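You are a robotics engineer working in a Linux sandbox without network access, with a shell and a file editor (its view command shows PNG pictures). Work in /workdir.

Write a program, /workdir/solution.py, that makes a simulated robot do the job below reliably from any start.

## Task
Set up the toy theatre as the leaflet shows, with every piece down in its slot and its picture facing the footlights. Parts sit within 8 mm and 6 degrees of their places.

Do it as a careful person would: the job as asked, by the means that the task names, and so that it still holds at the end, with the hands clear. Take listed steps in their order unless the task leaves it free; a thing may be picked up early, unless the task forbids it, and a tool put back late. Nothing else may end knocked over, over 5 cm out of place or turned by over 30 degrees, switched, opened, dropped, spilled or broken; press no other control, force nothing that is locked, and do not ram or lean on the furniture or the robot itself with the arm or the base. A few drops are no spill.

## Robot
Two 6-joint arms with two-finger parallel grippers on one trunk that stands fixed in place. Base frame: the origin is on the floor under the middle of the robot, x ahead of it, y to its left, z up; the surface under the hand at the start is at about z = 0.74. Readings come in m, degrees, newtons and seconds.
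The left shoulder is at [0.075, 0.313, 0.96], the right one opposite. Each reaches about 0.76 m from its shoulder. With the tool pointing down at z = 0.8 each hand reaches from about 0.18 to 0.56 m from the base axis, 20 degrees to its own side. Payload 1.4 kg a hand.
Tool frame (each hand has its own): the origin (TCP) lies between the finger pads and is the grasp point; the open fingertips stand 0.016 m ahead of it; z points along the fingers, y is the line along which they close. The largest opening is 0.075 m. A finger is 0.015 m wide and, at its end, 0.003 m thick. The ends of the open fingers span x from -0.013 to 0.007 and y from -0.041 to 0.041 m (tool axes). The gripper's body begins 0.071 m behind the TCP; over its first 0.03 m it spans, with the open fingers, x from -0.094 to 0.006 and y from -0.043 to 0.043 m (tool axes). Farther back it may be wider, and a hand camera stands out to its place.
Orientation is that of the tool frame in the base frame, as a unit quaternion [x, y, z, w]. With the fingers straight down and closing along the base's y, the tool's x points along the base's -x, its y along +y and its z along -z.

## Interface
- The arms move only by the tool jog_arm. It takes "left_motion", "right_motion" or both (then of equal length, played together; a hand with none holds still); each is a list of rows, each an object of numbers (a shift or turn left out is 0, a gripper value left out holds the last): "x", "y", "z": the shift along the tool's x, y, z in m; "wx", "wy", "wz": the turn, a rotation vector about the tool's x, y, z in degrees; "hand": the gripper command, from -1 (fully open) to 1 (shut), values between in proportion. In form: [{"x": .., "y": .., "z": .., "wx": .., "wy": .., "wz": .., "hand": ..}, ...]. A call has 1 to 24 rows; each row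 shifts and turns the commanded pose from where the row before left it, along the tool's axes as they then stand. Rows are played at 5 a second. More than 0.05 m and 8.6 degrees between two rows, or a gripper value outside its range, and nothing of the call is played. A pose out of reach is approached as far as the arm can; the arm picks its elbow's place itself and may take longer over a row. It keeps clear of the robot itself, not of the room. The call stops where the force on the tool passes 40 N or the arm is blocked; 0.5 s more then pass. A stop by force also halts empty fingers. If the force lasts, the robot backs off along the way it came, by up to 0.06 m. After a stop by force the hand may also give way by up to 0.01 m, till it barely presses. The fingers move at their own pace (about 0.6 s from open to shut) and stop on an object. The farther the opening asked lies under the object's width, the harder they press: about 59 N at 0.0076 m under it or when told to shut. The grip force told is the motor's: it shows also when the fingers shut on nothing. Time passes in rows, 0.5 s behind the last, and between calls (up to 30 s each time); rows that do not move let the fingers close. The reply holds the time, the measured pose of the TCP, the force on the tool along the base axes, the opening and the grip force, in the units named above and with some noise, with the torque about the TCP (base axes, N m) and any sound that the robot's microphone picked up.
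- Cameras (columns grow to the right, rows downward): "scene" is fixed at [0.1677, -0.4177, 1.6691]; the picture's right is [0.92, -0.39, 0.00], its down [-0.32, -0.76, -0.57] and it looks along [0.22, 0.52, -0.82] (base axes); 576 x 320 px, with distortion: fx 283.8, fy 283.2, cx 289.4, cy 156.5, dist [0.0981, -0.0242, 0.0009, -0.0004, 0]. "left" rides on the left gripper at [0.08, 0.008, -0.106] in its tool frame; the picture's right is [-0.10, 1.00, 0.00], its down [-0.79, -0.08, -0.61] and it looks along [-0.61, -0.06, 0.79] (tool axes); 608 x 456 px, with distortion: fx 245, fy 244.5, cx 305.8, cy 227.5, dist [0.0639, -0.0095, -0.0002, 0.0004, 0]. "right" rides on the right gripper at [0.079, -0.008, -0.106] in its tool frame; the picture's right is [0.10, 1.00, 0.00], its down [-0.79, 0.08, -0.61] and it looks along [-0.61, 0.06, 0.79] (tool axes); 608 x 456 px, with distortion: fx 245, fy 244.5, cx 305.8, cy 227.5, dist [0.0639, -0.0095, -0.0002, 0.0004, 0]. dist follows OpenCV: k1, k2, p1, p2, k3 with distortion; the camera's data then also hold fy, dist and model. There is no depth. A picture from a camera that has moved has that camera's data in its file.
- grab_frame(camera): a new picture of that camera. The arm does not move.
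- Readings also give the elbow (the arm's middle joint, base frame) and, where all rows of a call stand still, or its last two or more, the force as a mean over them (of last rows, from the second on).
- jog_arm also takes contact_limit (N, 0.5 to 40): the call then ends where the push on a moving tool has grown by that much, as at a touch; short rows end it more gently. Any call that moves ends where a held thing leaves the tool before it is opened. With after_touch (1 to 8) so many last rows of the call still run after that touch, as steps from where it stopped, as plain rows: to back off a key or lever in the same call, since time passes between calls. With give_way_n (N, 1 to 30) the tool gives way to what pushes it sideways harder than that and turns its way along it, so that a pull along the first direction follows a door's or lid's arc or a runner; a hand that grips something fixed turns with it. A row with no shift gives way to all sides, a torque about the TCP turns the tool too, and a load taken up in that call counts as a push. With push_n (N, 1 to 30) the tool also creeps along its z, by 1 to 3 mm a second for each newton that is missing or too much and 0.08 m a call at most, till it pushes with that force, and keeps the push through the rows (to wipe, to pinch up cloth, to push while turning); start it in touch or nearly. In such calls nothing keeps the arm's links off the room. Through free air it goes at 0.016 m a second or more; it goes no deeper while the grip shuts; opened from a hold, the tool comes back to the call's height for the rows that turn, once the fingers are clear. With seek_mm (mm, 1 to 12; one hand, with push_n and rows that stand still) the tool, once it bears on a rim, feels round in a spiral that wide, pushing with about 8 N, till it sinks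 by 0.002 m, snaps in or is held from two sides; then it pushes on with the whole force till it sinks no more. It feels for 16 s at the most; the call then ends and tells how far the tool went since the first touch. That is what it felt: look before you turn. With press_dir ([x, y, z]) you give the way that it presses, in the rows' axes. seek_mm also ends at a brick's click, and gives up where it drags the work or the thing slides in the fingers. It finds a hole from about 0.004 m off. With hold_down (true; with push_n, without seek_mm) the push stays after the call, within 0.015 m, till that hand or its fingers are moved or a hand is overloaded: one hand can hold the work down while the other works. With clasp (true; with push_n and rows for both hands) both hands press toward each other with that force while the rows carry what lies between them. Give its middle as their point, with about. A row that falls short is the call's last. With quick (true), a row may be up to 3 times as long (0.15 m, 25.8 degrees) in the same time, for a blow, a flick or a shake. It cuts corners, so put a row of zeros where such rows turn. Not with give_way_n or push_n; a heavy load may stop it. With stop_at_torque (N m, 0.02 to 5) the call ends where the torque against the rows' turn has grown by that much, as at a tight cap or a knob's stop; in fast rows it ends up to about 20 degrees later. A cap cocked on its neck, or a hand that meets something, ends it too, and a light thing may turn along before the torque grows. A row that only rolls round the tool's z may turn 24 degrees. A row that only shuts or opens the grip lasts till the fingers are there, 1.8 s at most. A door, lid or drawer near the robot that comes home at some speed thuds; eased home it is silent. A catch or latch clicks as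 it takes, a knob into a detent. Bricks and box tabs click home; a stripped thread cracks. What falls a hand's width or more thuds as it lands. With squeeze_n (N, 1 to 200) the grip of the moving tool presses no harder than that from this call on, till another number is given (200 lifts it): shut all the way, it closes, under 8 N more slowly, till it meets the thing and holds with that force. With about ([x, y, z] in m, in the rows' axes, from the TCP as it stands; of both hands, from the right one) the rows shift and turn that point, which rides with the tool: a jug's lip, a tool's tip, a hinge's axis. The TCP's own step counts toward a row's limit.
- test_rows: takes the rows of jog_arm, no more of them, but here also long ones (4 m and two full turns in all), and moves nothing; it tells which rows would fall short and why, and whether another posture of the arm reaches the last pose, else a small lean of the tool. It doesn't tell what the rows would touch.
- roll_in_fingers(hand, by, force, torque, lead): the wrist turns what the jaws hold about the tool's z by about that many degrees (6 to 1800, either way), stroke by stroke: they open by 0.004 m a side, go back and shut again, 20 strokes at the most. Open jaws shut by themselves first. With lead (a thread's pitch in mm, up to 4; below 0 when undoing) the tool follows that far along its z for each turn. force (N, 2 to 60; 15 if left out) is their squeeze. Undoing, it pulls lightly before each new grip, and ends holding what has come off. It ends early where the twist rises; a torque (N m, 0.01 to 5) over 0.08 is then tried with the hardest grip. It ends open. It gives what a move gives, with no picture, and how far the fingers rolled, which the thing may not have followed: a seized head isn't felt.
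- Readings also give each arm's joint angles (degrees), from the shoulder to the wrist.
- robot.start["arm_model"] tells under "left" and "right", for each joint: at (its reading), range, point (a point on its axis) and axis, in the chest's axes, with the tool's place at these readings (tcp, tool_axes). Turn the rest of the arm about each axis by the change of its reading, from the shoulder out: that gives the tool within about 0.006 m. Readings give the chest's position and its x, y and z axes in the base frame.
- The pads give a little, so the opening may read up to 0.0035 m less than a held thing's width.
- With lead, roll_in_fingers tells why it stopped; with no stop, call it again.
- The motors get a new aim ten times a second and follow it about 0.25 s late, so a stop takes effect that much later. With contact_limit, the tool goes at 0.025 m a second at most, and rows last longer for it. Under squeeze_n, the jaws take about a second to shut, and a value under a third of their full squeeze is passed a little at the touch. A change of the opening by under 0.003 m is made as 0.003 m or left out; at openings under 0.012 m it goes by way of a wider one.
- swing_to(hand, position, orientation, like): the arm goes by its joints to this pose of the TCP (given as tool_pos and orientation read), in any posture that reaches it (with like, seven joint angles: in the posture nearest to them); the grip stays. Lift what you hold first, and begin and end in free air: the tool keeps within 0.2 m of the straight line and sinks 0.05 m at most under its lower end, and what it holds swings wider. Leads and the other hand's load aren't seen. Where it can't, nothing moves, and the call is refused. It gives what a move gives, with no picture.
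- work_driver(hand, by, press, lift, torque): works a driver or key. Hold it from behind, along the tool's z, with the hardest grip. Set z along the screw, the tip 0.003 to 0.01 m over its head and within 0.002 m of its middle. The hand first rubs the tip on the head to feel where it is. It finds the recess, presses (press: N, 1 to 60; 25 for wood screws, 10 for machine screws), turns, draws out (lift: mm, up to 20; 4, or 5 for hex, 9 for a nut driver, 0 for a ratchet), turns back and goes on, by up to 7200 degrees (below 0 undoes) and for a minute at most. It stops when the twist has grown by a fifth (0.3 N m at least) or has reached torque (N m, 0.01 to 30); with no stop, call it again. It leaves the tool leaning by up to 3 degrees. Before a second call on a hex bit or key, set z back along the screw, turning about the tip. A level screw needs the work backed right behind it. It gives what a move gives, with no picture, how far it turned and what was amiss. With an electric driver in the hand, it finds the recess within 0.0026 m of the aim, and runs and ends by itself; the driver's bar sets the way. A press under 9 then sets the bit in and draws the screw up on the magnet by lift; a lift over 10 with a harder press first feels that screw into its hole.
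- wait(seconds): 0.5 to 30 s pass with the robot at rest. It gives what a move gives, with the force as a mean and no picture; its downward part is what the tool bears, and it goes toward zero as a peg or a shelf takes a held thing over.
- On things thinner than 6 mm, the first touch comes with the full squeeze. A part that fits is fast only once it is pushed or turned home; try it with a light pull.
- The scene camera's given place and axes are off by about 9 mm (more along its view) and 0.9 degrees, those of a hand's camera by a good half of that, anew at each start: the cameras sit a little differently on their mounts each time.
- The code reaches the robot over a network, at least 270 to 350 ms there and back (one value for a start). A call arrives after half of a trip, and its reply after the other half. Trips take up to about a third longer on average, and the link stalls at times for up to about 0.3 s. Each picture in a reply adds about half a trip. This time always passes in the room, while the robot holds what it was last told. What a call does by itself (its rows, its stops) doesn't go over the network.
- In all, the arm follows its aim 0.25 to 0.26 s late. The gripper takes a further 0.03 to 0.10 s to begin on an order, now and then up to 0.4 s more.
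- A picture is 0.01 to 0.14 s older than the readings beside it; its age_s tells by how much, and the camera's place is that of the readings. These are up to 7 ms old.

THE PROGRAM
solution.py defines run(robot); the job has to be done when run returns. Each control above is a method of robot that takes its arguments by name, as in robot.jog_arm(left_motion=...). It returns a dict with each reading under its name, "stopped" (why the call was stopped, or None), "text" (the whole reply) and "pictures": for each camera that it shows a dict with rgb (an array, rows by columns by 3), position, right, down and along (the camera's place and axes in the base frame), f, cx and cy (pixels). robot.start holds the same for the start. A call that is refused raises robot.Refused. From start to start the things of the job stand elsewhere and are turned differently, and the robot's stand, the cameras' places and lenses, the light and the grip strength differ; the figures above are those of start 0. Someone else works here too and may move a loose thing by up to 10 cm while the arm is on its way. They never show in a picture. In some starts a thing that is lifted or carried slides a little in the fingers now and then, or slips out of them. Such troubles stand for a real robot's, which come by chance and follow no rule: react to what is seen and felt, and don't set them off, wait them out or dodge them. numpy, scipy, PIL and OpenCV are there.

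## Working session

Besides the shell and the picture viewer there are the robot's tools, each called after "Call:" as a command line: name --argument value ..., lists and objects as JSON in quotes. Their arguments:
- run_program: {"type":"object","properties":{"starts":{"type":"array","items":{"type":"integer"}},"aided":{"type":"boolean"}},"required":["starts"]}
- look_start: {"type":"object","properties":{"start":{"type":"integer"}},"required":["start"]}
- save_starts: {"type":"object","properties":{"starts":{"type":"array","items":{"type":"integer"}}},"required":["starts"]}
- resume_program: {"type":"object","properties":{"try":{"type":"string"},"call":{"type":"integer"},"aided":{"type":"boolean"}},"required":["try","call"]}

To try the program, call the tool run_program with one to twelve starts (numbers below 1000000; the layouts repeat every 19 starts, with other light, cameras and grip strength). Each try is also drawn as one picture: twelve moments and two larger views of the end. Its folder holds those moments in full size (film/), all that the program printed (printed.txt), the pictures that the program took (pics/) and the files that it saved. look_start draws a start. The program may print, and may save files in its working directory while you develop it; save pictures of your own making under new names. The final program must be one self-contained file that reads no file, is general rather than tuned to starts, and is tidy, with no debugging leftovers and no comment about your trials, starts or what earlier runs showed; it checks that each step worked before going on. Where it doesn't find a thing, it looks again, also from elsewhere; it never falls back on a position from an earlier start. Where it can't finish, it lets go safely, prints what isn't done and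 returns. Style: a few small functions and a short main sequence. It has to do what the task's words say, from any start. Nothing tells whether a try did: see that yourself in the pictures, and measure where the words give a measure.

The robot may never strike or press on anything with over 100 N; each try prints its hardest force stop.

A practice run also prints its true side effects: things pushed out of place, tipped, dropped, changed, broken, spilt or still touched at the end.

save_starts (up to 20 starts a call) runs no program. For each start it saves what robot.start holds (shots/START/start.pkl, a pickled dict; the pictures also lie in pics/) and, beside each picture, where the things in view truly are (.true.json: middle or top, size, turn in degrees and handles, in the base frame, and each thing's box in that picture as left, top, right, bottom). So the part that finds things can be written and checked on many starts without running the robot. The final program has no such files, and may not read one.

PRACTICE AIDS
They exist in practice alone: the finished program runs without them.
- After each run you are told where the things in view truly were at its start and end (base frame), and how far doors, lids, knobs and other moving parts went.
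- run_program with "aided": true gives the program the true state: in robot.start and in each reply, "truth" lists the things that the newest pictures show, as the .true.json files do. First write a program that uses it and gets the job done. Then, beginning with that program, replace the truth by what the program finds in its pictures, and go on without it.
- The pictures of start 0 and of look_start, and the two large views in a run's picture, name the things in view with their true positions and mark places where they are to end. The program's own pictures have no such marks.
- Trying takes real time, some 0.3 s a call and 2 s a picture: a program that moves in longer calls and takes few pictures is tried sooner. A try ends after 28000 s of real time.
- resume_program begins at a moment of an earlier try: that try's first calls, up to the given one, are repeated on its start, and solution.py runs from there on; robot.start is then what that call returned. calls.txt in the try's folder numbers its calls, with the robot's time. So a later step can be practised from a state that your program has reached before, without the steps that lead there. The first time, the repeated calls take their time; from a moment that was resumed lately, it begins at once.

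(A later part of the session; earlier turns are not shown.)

```bash
cd /workdir && wc -l src/* && cat src/00_head.py src/10_things.py
```

```text
   68 src/00_head.py
  254 src/10_things.py
  115 src/20_arm.py
  151 src/30_scene.py
  257 src/40_vision.py
  122 src/50_motion.py
  162 src/60_paths.py
  259 src/70_looking.py
  165 src/80_grips.py
   66 src/85_finding.py
  246 src/90_actions.py
   66 src/99_main.py
 1931 total
"""Sets up the toy theatre: finds the boards, then seats every part in the order of the leaflet.

Lengths are in metres and angles in radians; only the drawings of the things are in millimetres.
"""
from contextlib import contextmanager
from functools import cached_property
from itertools import permutations, product
from types import SimpleNamespace

import cv2
import numpy as np
from scipy.spatial.distance import cdist
from scipy.spatial.transform import Rotation

MM = 0.001
DEG = np.pi / 180
UP = np.array([0.0, 0.0, 1.0])
RNG = np.random.default_rng(1)


# ---------------------------------------------------------------- poses

def rigid(shift=(0, 0, 0), turn=(0, 0, 0)):
    pose = np.eye(4)
    pose[:3, :3] = cv2.Rodrigues(np.array(turn, float))[0]
    pose[:3, 3] = shift
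    return pose


def inverse(pose):
    return np.linalg.inv(pose)


def carried(pose, points):
    return points @ pose[:3, :3].T + pose[:3, 3]


def twist_between(a, b):
    """Shift and turn from pose a to pose b, in the axes of a."""
    step = inverse(a) @ b
    return np.r_[step[:3, 3], Rotation.from_matrix(step[:3, :3]).as_rotvec()]


def adjoint(pose):
    """Takes a twist in the axes of the pose to the outer axes."""
    out = np.zeros((6, 6))
    out[:3, :3] = out[3:, 3:] = pose[:3, :3]
    out[:3, 3:] = np.cross(pose[:3, 3], pose[:3, :3].T).T
    return out


def carried_twists(twists, point):
    """How a point moves with each of the twists (columns)."""
    return twists[:3] + np.cross(twists[3:].T, point).T


def norm(vectors):
    return np.sqrt((vectors * vectors).sum(-1))


def unit(vectors):
    return vectors / np.maximum(norm(vectors), 1e-12)[..., None]


def spread(shift_mm, turn_deg):
    """Standard deviations of a twist."""
    return np.r_[np.ones(3) * MM * shift_mm, np.ones(3) * DEG * turn_deg]


# ---------------------------------------------------------------- drawings of the things

COLOURS = dict(
    outside=(0, 0, 0), unknown=(0, 0, 0), table=(198, 130, 62), pine=(200, 160, 100), pine_side=(147, 105, 60), oak=(188, 140, 86),
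    oak_side=(104, 60, 28), hole=(64, 40, 20), ply=(190, 148, 90), ply_rim=(199, 158, 97), finger=(45, 42, 40),
    brass=(140, 88, 18), brass_top=(170, 135, 45), bulb=(195, 180, 135), paper=(220, 210, 190),
    blue=(48, 68, 92), teal=(48, 94, 78), green=(73, 98, 42), olive=(102, 79, 37), brown=(130, 80, 38), bark=(73, 49, 23),
    grey=(134, 120, 96), slate=(74, 65, 49), black=(55, 37, 26), red=(133, 40, 31), gold=(176, 130, 52),
    white=(204, 190, 160), cream=(203, 180, 136), sea=(63, 89, 91), hill=(106, 110, 88), sun=(209, 173, 78),
    cloud=(212, 200, 173), haze=(187, 168, 132), mist=(159, 161, 144), air=(119, 143, 151))
BLENDING = ('haze', 'mist', 'air')
INK = {name: i for i, name in enumerate(COLOURS)}
PALETTE = np.array(list(COLOURS.values()), np.float32)
UNPAINTED = [INK[name] for name in ('table', 'pine', 'pine_side', 'oak', 'ply', 'ply_rim', 'brass', 'brass_top')]
TABLE_Z = 0.74
TAB_DEPTH = 22
SLOT_WIDTH = 5.6


def box(left, right, low, high):
    return [(left, low), (right, low), (right, high), (left, high)]


def mirrored(half):
    return half + [(-x, y) for x, y in half[::-1] if x]


def oval(x, y, half_width, half_height):
    angles = np.arange(24) * np.pi / 12
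    return list(zip(x + half_width * np.cos(angles), y + half_height * np.sin(angles)))


def waves(count, half_width, height):
    steps = np.arange(4 * count + 1)
    crest = zip(half_width * (1 - steps / (2 * count)), height - 8.5 * np.abs(np.sin(np.pi * steps / 4)))
    return [(half_width, 0), *crest, (-half_width, 0)]


def bands(*tops_and_inks):
    """Level stripes of paint, from the bottom up."""
    tops = [0, *tops_and_inks[::2]]
    return [(ink, box(-200, 200, low, high)) for low, high, ink in zip(tops, tops[1:], tops_and_inks[1::2])]


def along_lines(starts, ends, step=0.001):
    """Evenly spaced points on straight lines, and the direction of each."""
    counts = np.maximum(np.round(norm(ends - starts) / step).astype(int), 1)
    line = np.repeat(np.arange(len(starts)), counts)
    part = np.concatenate([(np.arange(n) + 0.5) / n for n in counts])
    return starts[line] + part[:, None] * (ends - starts)[line], unit(ends - starts)[line]


def outside_both(a, b):
    """Distance from a corner, given the distances from its two square sides."""
    return np.hypot(np.maximum(a, 0), np.maximum(b, 0)) + np.minimum(np.maximum(a, b), 0)


class Shape:
    """An outline in x and y, drawn out along z from `back` to `front`, with paint on its front."""
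    CELL = 0.25 * MM

    def __init__(self, outline, back, front, ground, rim, paint=()):
        self.outline = np.array(outline, float) * MM
        self.back, self.front, self.ground, self.rim = back * MM, front * MM, INK[ground], INK[rim]
        self.low = np.r_[self.outline.min(0), self.back]
        self.high = np.r_[self.outline.max(0), self.front]
        self.origin = self.low[:2] - 0.03
        self.picture = np.zeros(((self.high[:2] + 0.03 - self.origin) / self.CELL).astype(int)[::-1], np.uint8)
        self._fill(self.outline, self.ground)
        inside = (self.picture > 0).astype(np.uint8)
        patches = [np.array(patch, float) * MM for _, patch in paint]
        for (ink, _), patch in zip(paint, patches):
            self._fill(patch, INK[ink])
        self.picture *= inside
        self.field = self.CELL * (cv2.distanceTransform(1 - inside, cv2.DIST_L2, 5) - cv2.distanceTransform(inside, cv2.DIST_L2, 5))
        self.edge_points, self.edge_ways = self._edges([patch for (ink, _), patch in zip(paint, patches) if ink not in BLENDING])

    def _fill(self, polygon, ink):
        cells = ((polygon - self.origin) / self.CELL - 0.5) * 16
        cv2.fillPoly(self.picture, [np.round(cells).astype(np.int32)], ink, shift=4)

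    def _edges(self, patches):
        def at(polygon, z):
            return np.c_[polygon, np.full(len(polygon), z)]

        faces = [self.front] if self.front - self.back > 0.01 else [self.front, self.back]
        points, ways = along_lines(np.vstack([at(self.outline, z) for z in faces]), np.vstack([at(np.roll(self.outline, 1, 0), z) for z in faces]))
        for patch in patches:
            more, more_ways = along_lines(at(patch, self.front), at(np.roll(patch, 1, 0), self.front))
            keep = self.read(self.field, more) < -0.001
            points, ways = np.vstack([points, more[keep]]), np.vstack([ways, more_ways[keep]])
        _, first = np.unique(np.round(points / (0.2 * MM)), axis=0, return_index=True)
        first.sort()
        return points[first], ways[first]

    def read(self, raster, points):
        cells = ((points[..., :2] - self.origin) / self.CELL).astype(int)
        return raster[np.clip(cells[..., 1], 0, raster.shape[0] - 1), np.clip(cells[..., 0], 0, raster.shape[1] - 1)]

    def distance(self, points):
        """How far points (own axes) are from the shape; below zero inside it."""
        near = np.clip(points[..., :2], self.origin, self.high[:2] + 0.03)
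        aside = self.read(self.field, near) + 0.7 * norm(points[..., :2] - near)
        return outside_both(aside, np.maximum(points[..., 2] - self.front, self.back - points[..., 2]))

    def edges(self, eye):
        return self.edge_points, self.edge_ways

    def balls(self):
        ring = np.c_[self.outline, np.full(len(self.outline), (self.back + self.front) / 2)]
        points = along_lines(ring, np.roll(ring, 1, 0))[0][::9]
        return points, np.full(len(points), (self.front - self.back) / 2)

    def hit(self, eye, rays):
        """Where rays (own axes) first meet the shape: the multiple of each ray, and the ink there."""
        depth, ink = np.full(len(rays), np.inf), np.zeros(len(rays), int)
        rays = np.where(np.abs(rays) < 1e-9, 1e-9, rays)
        a, b = (self.low - eye) / rays, (self.high - eye) / rays
        near = np.flatnonzero(np.maximum(np.minimum(a, b).max(1), 0) <= np.maximum(a, b).min(1))
        rays = rays[near]
        start = self.outline - eye[:2]
        side = np.roll(self.outline, 1, 0) - self.outline
        slant = rays[:, :1] * side[:, 1] - rays[:, 1:2] * side[:, 0] + 1e-15
        reach = (start[:, 0] * side[:, 1] - start[:, 1] * side[:, 0]) / slant
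        part = (start[:, 0] * rays[:, 1:2] - start[:, 1] * rays[:, :1]) / slant
        z = eye[2] + reach * rays[:, 2:]
        to_rim = np.where((part >= 0) & (part <= 1) & (z >= self.back) & (z <= self.front) & (reach > 0), reach, np.inf).min(1)
        from_front = eye[2] > self.front
        to_face = ((self.front if from_front else self.back) - eye[2]) / rays[:, 2]
        face_ink = self.read(self.picture, eye + to_face[:, None] * rays)
        to_face[(face_ink == 0) | (to_face <= 0)] = np.inf
        depth[near] = np.minimum(to_rim, to_face)
        ink[near] = np.where(to_face < to_rim, face_ink if from_front else self.ground, self.rim)
        return depth, ink


class Lamp:
    """A footlight: a bulb on a barrel on a peg, all round the y axis."""
    PEG, PEG_RADIUS, BARREL, RADIUS, BULB, BULB_RADIUS = np.array([14, 3, 12.3, 9, 19, 7]) * MM
    low, high = np.array([-RADIUS, -PEG, -RADIUS]), np.array([RADIUS, BULB + BULB_RADIUS, RADIUS])

    def distances(self, points):
        out, y = np.hypot(points[..., 0], points[..., 2]), points[..., 1]
        return np.array([outside_both(out - self.PEG_RADIUS, np.maximum(y, -self.PEG - y)),
                         outside_both(out - self.RADIUS, np.maximum(y - self.BARREL, -y)), np.hypot(out, y - self.BULB) - self.BULB_RADIUS])

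    def distance(self, points):
        return self.distances(points).min(0)

    def balls(self):
        return np.outer([-11, -5, 6, 19], [0, MM, 0]), np.array([3, 3, 10, 7]) * MM

    def edges(self, eye):
        x, y, z = np.eye(3)
        side, angles = unit(np.cross(y, eye)), np.arange(25)[:, None] * np.pi / 12
        lines = [self.RADIUS * (np.cos(angles) * x + np.sin(angles) * z) + height * y for height in (0, self.BARREL)]
        lines += [self.BULB_RADIUS * (np.cos(angles) * side + np.sin(angles) * unit(np.cross(side, eye - self.BULB * y))) + self.BULB * y]
        lines += [sign * radius * side + np.outer([0, length], y) for sign in (-1, 1)
                  for radius, length in ((self.RADIUS, self.BARREL), (self.PEG_RADIUS, 2 * MM - self.PEG))]
        return along_lines(np.vstack([line[:-1] for line in lines]), np.vstack([line[1:] for line in lines]))

    def hit(self, eye, rays):
        depth, ink = np.full(len(rays), np.inf), np.zeros(len(rays), int)
        near = np.flatnonzero((norm(np.cross(unit(rays), eye)) < 0.028) & (rays @ eye < 0))
        if len(near):
            ways, way = unit(rays[near]), np.full(len(near), norm(eye) - 0.028)
            for _ in range(24):
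                points = eye + way[:, None] * ways
                distances = self.distances(points)
                way += distances.min(0)
            depth[near] = np.where(distances.min(0) < 0.1 * MM, way / norm(rays[near]), np.inf)
            ink[near] = np.select([distances.argmin(0) == 2, points[:, 1] > self.BARREL - 0.01 * MM], [INK['bulb'], INK['brass_top']], INK['brass'])
        return depth, ink


def cutout(figure, tabs, seat, stock, paint):
    """A piece of scenery. Tabs are (middle, length); seat is its place on the stage, stock its holder and place there."""
    outline = list(figure)
    for middle, length in tabs:
        tab = [(middle - x, y) for x, y in mirrored([(length / 2, 0), (length / 2, 4 - TAB_DEPTH), (length / 2 - 1.5, -TAB_DEPTH)])]
        foot = [i for i in range(len(outline)) if outline[i - 1][1] == outline[i][1] == 0 and outline[i - 1][0] < middle < outline[i][0]]
        outline[foot[0]:foot[0]] = tab
    return SimpleNamespace(shape=Shape(outline, -2.5, 2.5, 'ply', 'ply_rim', paint), tabs=tabs, seat=seat, stock=stock)


ARCH = mirrored([(0, 133), (46, 139), (70, 127.5), (99, 118), (99, 0), (135, 0), (135, 170), (0, 194)])
CUTOUTS = {
    'teal wave': cutout(waves(5, 66, 29), [(0, 90)], (0, -8), ('right holder', 60, -30), bands(29, 'white') + [('teal', waves(5, 66, 26.2))]),
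    'blue wave': cutout(waves(4, 58, 50), [(0, 70)], (0, 60), ('left holder', 0, -30), bands(50, 'white') + [('blue', waves(4, 58, 46.8))]),
    'ship': cutout([(30.5, 0), (45, 31), (33.5, 31), (20.5, 71), (7, 87), (7, 98), (-10.5, 98), (-10.5, 87), (-27, 71), (-35, 31), (-45, 31), (-35, 0)],
                   [(0, 36)], (5, 26), ('right holder', -70.6, -30),
                   bands(8, 'blue', 19.4, 'black', 25.2, 'gold', 31, 'black', 86.7, 'cream', 98, 'red')
                   + [('black', oval(x, 22.3, 1.7, 1.7)) for x in range(-28, 29, 8)]),
    'castle': cutout(mirrored([(27.5, 0), (26, 25), (19.5, 30), (19.5, 109), (23.5, 113), (23.5, 130), (12.5, 130), (12.5, 124), (5.5, 124), (5.5, 130)]),
                     [(0, 30)], (88, 60), ('left holder', -60, 30),
                     bands(29.7, 'green', 130, 'grey') + [('black', box(-4, 4, y, y + 15)) for y in (50, 90)]),
    'lighthouse': cutout(mirrored([(27, 0), (24, 22), (16, 29.5), (12, 104), (13.7, 104), (13.7, 108), (9, 108), (9, 122), (0, 136)]),
                         [(0, 30)], (-88, 60), ('right holder', 60, 30),
                         bands(29.5, 'slate', 46, 'white', 62, 'red', 78, 'white', 94, 'red', 104, 'white', 108, 'black', 122, 'gold', 136, 'black')),
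    'tree': cutout(mirrored([(26, 0), (24, 16), (7.5, 17.5), (6.5, 36), (24, 46), (28, 78), (25, 105), (17, 130), (0, 146)]),
                   [(0, 30)], (100, -36), ('left holder', 60, 30),
                   bands(16, 'olive', 146, 'green') + [('bark', mirrored([(8, 16), (7, 36), (0, 85)]))]),
    'cliff': cutout([(27, 0), (22, 28), (12.5, 55), (14, 80), (6.5, 105), (10, 128), (-1, 139), (-27, 142), (-27, 0)],
                    [(0, 30)], (-100, -36), ('right holder', -60, 30), bands(124.3, 'brown', 142, 'green')),
    'sky': cutout(mirrored([(115, 0), (115, 160)]), [(-60, 40), (60, 40)], (0, 96), ('left holder', 0, 90),
                  bands(51.5, 'sea', 90, 'haze', 125, 'mist', 160, 'air')
                  + [('hill', [(-112, 51.5), (-14, 51.5), (-70, 70)]), ('sun', oval(35.5, 85, 14.3, 14.3))]
                  + [('cloud', oval(x, y, 35, 8)) for x, y in ((-59.5, 126.5), (-9.5, 106.5), (55.5, 136.5))]),
    'arch': cutout(ARCH, [(-116.3, 24), (116.3, 24)], (0, -72), ('right holder', 0, 90),
                   bands(194, 'gold') + [('red', mirrored([(0, 134.3), (46, 140.5), (70, 129), (100.5, 119.3), (100.5, 0), (136, 0), (136, 165.3), (0, 189)])),
                                         ('gold', box(-140, 140, 149.5, 156.5)), ('gold', oval(0, 172, 16, 11.3)), ('blue', oval(0, 172, 11, 7))]
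                   + [patch for x in (-117, 117) for patch in (('cream', box(x - 12.5, x + 12.5, 17, 132)),
                                                               ('gold', box(x - 16.5, x + 16, 7, 17)), ('gold', box(x - 16.5, x + 16, 132, 141.5)))]),
}
LAMP, LAMPS, LAMP_SEATS, LAMP_STOCK = Lamp(), ('first footlight', 'second footlight'), [(-60, -100), (60, -100)], (0, -85)
HOLDERS = ('left holder', 'right holder')


def slots(cutouts_and_places):
    return [('hole', box(x + middle - (length + 1) / 2, x + middle + (length + 1) / 2, y - SLOT_WIDTH / 2, y + SLOT_WIDTH / 2))
            for piece, (x, y) in cutouts_and_places for middle, length in piece.tabs]


def sockets(places):
    return [('hole', box(x - 3.9, x + 3.9, y - 3.9, y + 3.9)) for x, y in places]


def holder(name):
    stock = [(piece, piece.stock[1:]) for piece in CUTOUTS.values() if piece.stock[0] == name]
    return Shape(box(-137.5, 137.5, -110, 110), -32, 0, 'pine', 'pine_side', slots(stock) + sockets([LAMP_STOCK]))


BOARDS = {
    'stage': Shape(box(-140, 140, -117.5, 117.5), -48, 0, 'oak', 'oak_side',
                   slots((piece, piece.seat) for piece in CUTOUTS.values()) + sockets(LAMP_SEATS)),
    **{name: holder(name) for name in HOLDERS},
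    'leaflet': Shape(box(-210, 210, 0, 300), -40, 0, 'paper', 'unknown',
                     [('brown', box(93, 176, 13, 84)), ('brown', [(-188, 214), (-93, 194), (-72, 240), (-165, 252)])]),
}
SHAPES = {**BOARDS, **{name: piece.shape for name, piece in CUTOUTS.items()}, **dict.fromkeys(LAMPS, LAMP)}
STAND = Shape(box(-200, 145, -400, 400), -120, 0, 'unknown', 'unknown'), rigid((0, 0, 0.86))
POLE = Shape(box(-130, 20, -60, 60), 0, 800, 'unknown', 'unknown'), rigid((0, 0, 0.86))


def board_pose(name, x, y, turn):
    place = rigid((x, y, TABLE_Z), (0, 0, turn))
    return place @ (rigid(turn=(61.5 * DEG, 0, 0)) if name == 'leaflet' else rigid((0, 0, -BOARDS[name].back)))


def standing(x, y):
    """Pose, on a board, of a part that stands at (x, y) mm with its picture to the board's front."""
    return rigid((x * MM, y * MM, 0), (np.pi / 2, 0, 0))
```

```bash
cd /workdir && cat src/20_arm.py src/30_scene.py
```

```text
# ---------------------------------------------------------------- the arms
# Joint angles are counted so that both arms are alike: swing, shoulder, elbow, pitch, yaw and roll.

SIDES = {'left': 1, 'right': -1}
UPPER_ARM, FOREARM, FOREARM_KINK, WRIST = 0.264, 0.2522, 13.76 * DEG, 0.074
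WRIST_TO_TCP = np.array([0.0444, 0, 0.1662])
JOINT_LOW = np.array([-110, -60, 28, -88, -84, -118]) * DEG
JOINT_HIGH = np.array([110, 118, 165, 88, 84, 118]) * DEG
OPEN = 0.075
LINK_BALLS = 12


def camera_mount(side):
    sign = SIDES[side]
    return rigid((0.0795, 0.0078 * sign, -0.1057), (0, 0, (90 + 5.59 * sign) * DEG)) @ rigid(turn=(-37.76 * DEG, 0, 0))


def finger_outlines(gap):
    """The two fingers as their own camera sees them, from the inner root round the tip to the outer root."""
    one = np.array([(-46, 2, -30.4), (-18.4, 0.4, 1.4), (-5.3, 0.3, 15.6), (4.5, 0.5, 16), (6.1, 2.7, 16.1), (5.9, 7.9, -11.5), (6.7, 23.1, -50.4)])
    one = one * MM + [0, gap / 2, 0]
    return one, (one * [1, -1, 1])[::-1]


def shoulder(side):
    return np.array([0.06, 0.3 * SIDES[side], 0.96])


def arm_geometry(side, q):
    """Tool pose, and a point on and the direction of each joint's axis. Takes many postures at once."""
    def leaning(angle):
        return ahead * np.sin(angle)[..., None] + UP * np.cos(angle)[..., None]

    swing, lift, bend, pitch, yaw, roll = np.moveaxis(q, -1, 0)
    ahead = np.stack([np.cos(swing), np.sin(swing), 0 * swing], -1)
    across = np.cross(UP, ahead)
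    root = shoulder(side) + 0 * ahead
    top = root + 0.02 * ahead
    elbow = top + UPPER_ARM * leaning(lift)
    wrist = elbow + FOREARM * leaning(lift + bend - FOREARM_KINK)
    link = leaning(lift + bend + pitch)
    centre = wrist + WRIST * link
    normal = np.cross(link, across)
    z = link * np.cos(yaw)[..., None] + across * np.sin(yaw)[..., None]
    x = -normal * np.cos(roll)[..., None] + np.cross(normal, z) * np.sin(roll)[..., None]
    pose = np.zeros(swing.shape + (4, 4))
    pose[..., :3, :] = np.stack([x, np.cross(z, x), z, centre + WRIST_TO_TCP[0] * x + WRIST_TO_TCP[2] * z], -1)
    pose[..., 3, 3] = 1
    return pose, np.stack([root, top, elbow, wrist, centre, centre], -2), np.stack([UP + 0 * x, across, across, across, normal, z], -2)


def tool_pose(side, q):
    return arm_geometry(side, q)[0]


def joint_angles(side, pose):
    """The posture that brings the tool to a pose. Takes many poses at once."""
    x, y, z, tcp = np.moveaxis(pose[..., :3, :], -1, 0)
    centre = tcp - WRIST_TO_TCP[0] * x - WRIST_TO_TCP[2] * z - shoulder(side)
    swing = np.arctan2(centre[..., 1], centre[..., 0])
    ahead = np.stack([np.cos(swing), np.sin(swing), 0 * swing], -1)
    across = np.cross(UP, ahead)
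    slope = np.arctan2((z * ahead).sum(-1), z[..., 2]) % (2 * np.pi)
    normal = np.cross(ahead * np.sin(slope)[..., None] + UP * np.cos(slope)[..., None], across)
    out = norm(centre[..., :2]) - 0.02 - WRIST * np.sin(slope)
    high = centre[..., 2] - WRIST * np.cos(slope)
    fold = np.arccos(np.clip((out ** 2 + high ** 2 - UPPER_ARM ** 2 - FOREARM ** 2) / (2 * UPPER_ARM * FOREARM), -1, 1))
    lift = np.arctan2(out, high) - np.arctan2(FOREARM * np.sin(fold), UPPER_ARM + FOREARM * np.cos(fold))
    bend = fold + FOREARM_KINK
    yaw = np.arcsin(np.clip((z * across).sum(-1), -1, 1))
    roll = np.arctan2((y * normal).sum(-1), -(x * normal).sum(-1))
    return np.stack([swing, lift, bend, slope - lift - bend, yaw, roll], -1)


def joint_room(q):
    """How far a posture is from the nearest joint limit, or from having the wrist over the shoulder."""
    lift, bend, pitch = q[..., 1], q[..., 2], q[..., 3]
    out = 0.02 + UPPER_ARM * np.sin(lift) + FOREARM * np.sin(lift + bend - FOREARM_KINK) + WRIST * np.sin(lift + bend + pitch)
    return np.minimum(np.minimum(q - JOINT_LOW, JOINT_HIGH - q).min(-1), (out - 0.07) / 0.3)


def hand_balls(gap):
    """Balls (x, y, z, radius in the tool's axes) that fill the fingers, the gripper and its camera."""
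    finger = [(13, 1.5, 3, (3.5, -0.5, -4.5)), (5, 2, 4, (3, -4, -10.5)), (-6, 3, 5, (2, -8, -19)), (-18, 5, 7, (0, -14, -27)),
              (-33, 8, 9.5, (-2, -20, -38)), (-52, 12, 13, (-6, -26, -46, -66))]
    balls = [(x, sign * (gap / 2 / MM + y), z, r) for z, y, r, xs in finger for x in xs for sign in (-1, 1)]
    balls += [(x, y, -82, 18) for x in (-9, -32, -56, -79) for y in (-34, 0, 34)]
    balls += [(-44, 0, z, 33) for z in (-110, -140, -170)]
    balls += [(x, 0, -122, 10) for x in (0, 20, 40, 60)] + [(92, 0, -120, 22)]
    return np.array(balls) * MM


def arm_balls(side, q, gap):
    """Centres (base axes) and radii of balls that fill the hand and the arm; the hand's come first."""
    pose, joints, axes = arm_geometry(side, q)
    hand = hand_balls(gap)
    top, elbow, wrist, centre = (joints[..., i, :] for i in (1, 2, 3, 4))
    links = [(centre + 0.055 * axes[..., 4, :], 0.035), (centre + 0.08 * axes[..., 4, :], 0.035), (wrist, 0.042), (elbow, 0.05)]
    links += [(wrist + (elbow - wrist) * t, 0.038) for t in (0.2, 0.4, 0.6, 0.8)]
    links += [(elbow + (top - elbow) * t, 0.045) for t in (0.25, 0.5, 0.75, 1)]
    in_hand = hand[:, :3] @ np.swapaxes(pose[..., :3, :3], -1, -2) + pose[..., None, :3, 3]
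    return np.concatenate([in_hand, np.stack([p for p, _ in links], -2)], -2), np.r_[hand[:, 3], [r for _, r in links]]


def read_posture(side, reading):
    sign, angles = SIDES[side], np.array(reading[side + '_joint angles'])
    pose = tool_pose(side, np.array([-sign * angles[0], angles[1], angles[3], angles[4], sign * (angles[5] - 90), -sign * angles[6]]) * DEG)
    pose[:3, 3] = reading[side + '_tool_pos']
    return joint_angles(side, pose)


def camera_pose(picture):
    return rigid(picture['position'], Rotation.from_matrix(np.c_[picture['right'], picture['down'], picture['along']]).as_rotvec())


# ---------------------------------------------------------------- what is known, and how well
# One Kalman filter holds the errors of the arms, of the cameras' mounts and of every thing's pose.

class Frame:
    """A pose relative to a parent frame. Its six errors are part of the scene's state."""

    def __init__(self, scene, parent, local, deviation, shape=None, name=None):
        self.scene, self.parent, self.local, self.shape, self.name = scene, parent, local, shape, name
        self.part = scene.add(self, deviation)

    def pose(self):
        error = self.scene.error[self.part]
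        own = self.local @ rigid(error[:3], error[3:])
        return own if self.parent is None else self.parent.pose() @ own

    def twists(self):
        """How the frame moves (twist in base axes) with each of the scene's errors."""
        out = np.zeros((6, len(self.scene.error))) if self.parent is None else self.parent.twists()
        out[:, self.part] = adjoint(self.pose())
        return out

    def absorb(self, error):
        self.local = self.local @ rigid(error[:3], error[3:])

    def doubt(self, deviation, axes=None):
        """Adds doubt along and about the frame's own axes, or those of another pose."""
        root = (np.eye(6) if axes is None else adjoint(inverse(self.pose()) @ axes)) * deviation
        self.scene.covariance[self.part, self.part] += root @ root.T

    def may_have_slid(self, shift_mm, turn_deg):
        """Adds doubt about where the frame is on the table, and how it is turned."""
        self.doubt(spread([shift_mm, shift_mm, 0], [0, 0, turn_deg]), rigid(self.pose()[:3, 3]))

    def put(self, parent, local, deviation):
        """Forgets the old pose and takes a new one."""
        self.parent, self.local = parent, local
        self.scene.covariance[self.part] = self.scene.covariance[:, self.part] = 0
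        self.doubt(deviation)

    def hang_on(self, parent):
        """Keeps the pose, and what is known about it, under a new parent."""
        pose, twists = self.pose(), self.twists()
        change = np.eye(len(self.scene.error))
        change[self.part] = adjoint(inverse(pose)) @ (twists - (parent.twists() if parent else 0))
        self.scene.covariance = change @ self.scene.covariance @ change.T
        self.parent, self.local = parent, inverse(parent.pose()) @ pose if parent else pose


class Linkage:
    """The true pose of a tool. The arm's foot and joints stand off their readings by fixed amounts and by some play."""
    OFFSET = np.array([0.6, 0.7, 0.7, 2.5, 1.5, 2.5]) * DEG
    PLAY = np.array([0.15, 0.15, 0.15, 0.25, 0.2, 0.2]) * DEG

    def __init__(self, scene, side, q):
        self.scene, self.side, self.q = scene, side, q
        self.foot = Frame(scene, None, np.eye(4), spread(np.array([14, 10, 4]), 0.2))
        self.part = scene.add(self, np.r_[self.OFFSET, self.PLAY])
        self.errors = np.zeros(12)
        scene.know(carried_twists(self.twists(), self.pose()[:3, 3]), np.zeros(3), 4 * MM)

    def offsets(self):
        errors = self.errors + self.scene.error[self.part]
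        return errors[:6] + errors[6:]

    def pose(self):
        return self.foot.pose() @ tool_pose(self.side, self.q + self.offsets())

    def twists(self):
        _, points, axes = arm_geometry(self.side, self.q + self.offsets())
        out = self.foot.twists()
        out[:, self.part] = np.tile(np.c_[np.cross(points, axes), axes].T, 2)
        return out

    def absorb(self, error):
        self.errors = self.errors + error

    def went_to(self, q):
        """The farther a joint goes, the less of its former play remains."""
        way = np.abs(q - self.q)
        kept = np.exp(-(way + 0.3 * way.max()) / (8 * DEG))
        fade = np.ones(len(self.scene.error))
        play = slice(self.part.start + 6, self.part.stop)
        fade[play] = kept
        self.scene.covariance *= np.outer(fade, fade)
        self.scene.covariance[play, play] += np.diag(self.PLAY ** 2 * (1 - kept ** 2))
        self.errors[6:] *= kept
        self.q = q


class Scene:
    """All frames, and their joint uncertainty. `error` is a correction that is being tried and isn't absorbed yet."""

    def __init__(self):
        self.frames, self.things = [], {}
        self.error, self.covariance = np.zeros(0), np.zeros((0, 0))

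    def add(self, frame, deviation):
        first = len(self.error)
        self.frames.append(frame)
        self.error = np.r_[self.error, 0 * deviation]
        self.covariance = np.pad(self.covariance, (0, len(deviation)))
        self.covariance[first:, first:] = np.diag(deviation ** 2)
        return slice(first, len(self.error))

    def place(self, name, shape, parent, local, deviation):
        if name in self.things:
            self.things[name].put(parent, local, deviation)
        else:
            self.things[name] = Frame(self, parent, local, deviation, shape, name)
        return self.things[name]

    def state(self):
        return [(frame, frame.parent, frame.local) for frame in self.things.values()], len(self.frames), self.covariance.copy()

    def restore(self, state):
        """Takes back what was placed since the state was noted."""
        places, count, self.covariance = *state[:2], state[2].copy()
        self.things.clear()
        for frame, parent, local in places:
            self.things[frame.name], frame.parent, frame.local = frame, parent, local
        self.frames, self.error = self.frames[:count], np.zeros(len(self.covariance))

    def with_riders(self, thing):
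        return [thing] + [other for other in self.things.values() if other.parent is thing]

    def solve(self, slopes, misses, weights):
        """The correction that fits these measurements, taken at the present one, and the covariance that goes with it."""
        weighted = slopes.T * weights
        covariance = np.linalg.solve(np.eye(len(self.error)) + self.covariance @ (weighted @ slopes), self.covariance)
        return covariance @ (weighted @ (misses + slopes @ self.error)), (covariance + covariance.T) / 2

    def accept(self, error, covariance):
        for frame in self.frames:
            frame.absorb(error[frame.part])
        self.error, self.covariance = 0 * error, covariance

    def know(self, slopes, misses, deviation):
        self.accept(*self.solve(slopes, misses, np.ones(len(misses)) / deviation ** 2))

    def cast(self, eye, rays):
        """What rays (base axes) meet first: the multiple of each ray, and the ink there."""
        depth = (TABLE_Z - eye[2]) / np.minimum(rays[:, 2], -1e-6)
        ink = np.where(np.abs(eye[0] + depth * rays[:, 0] - 0.5) < 0.42, INK['table'], INK['unknown'])
        for shape, pose in [(thing.shape, thing.pose()) for thing in self.things.values()] + [STAND]:
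            back = inverse(pose)
            its_depth, its_ink = shape.hit(carried(back, eye), rays @ back[:3, :3].T)
            ink = np.where(its_depth < depth, its_ink, ink)
            depth = np.minimum(its_depth, depth)
        return depth, ink
```

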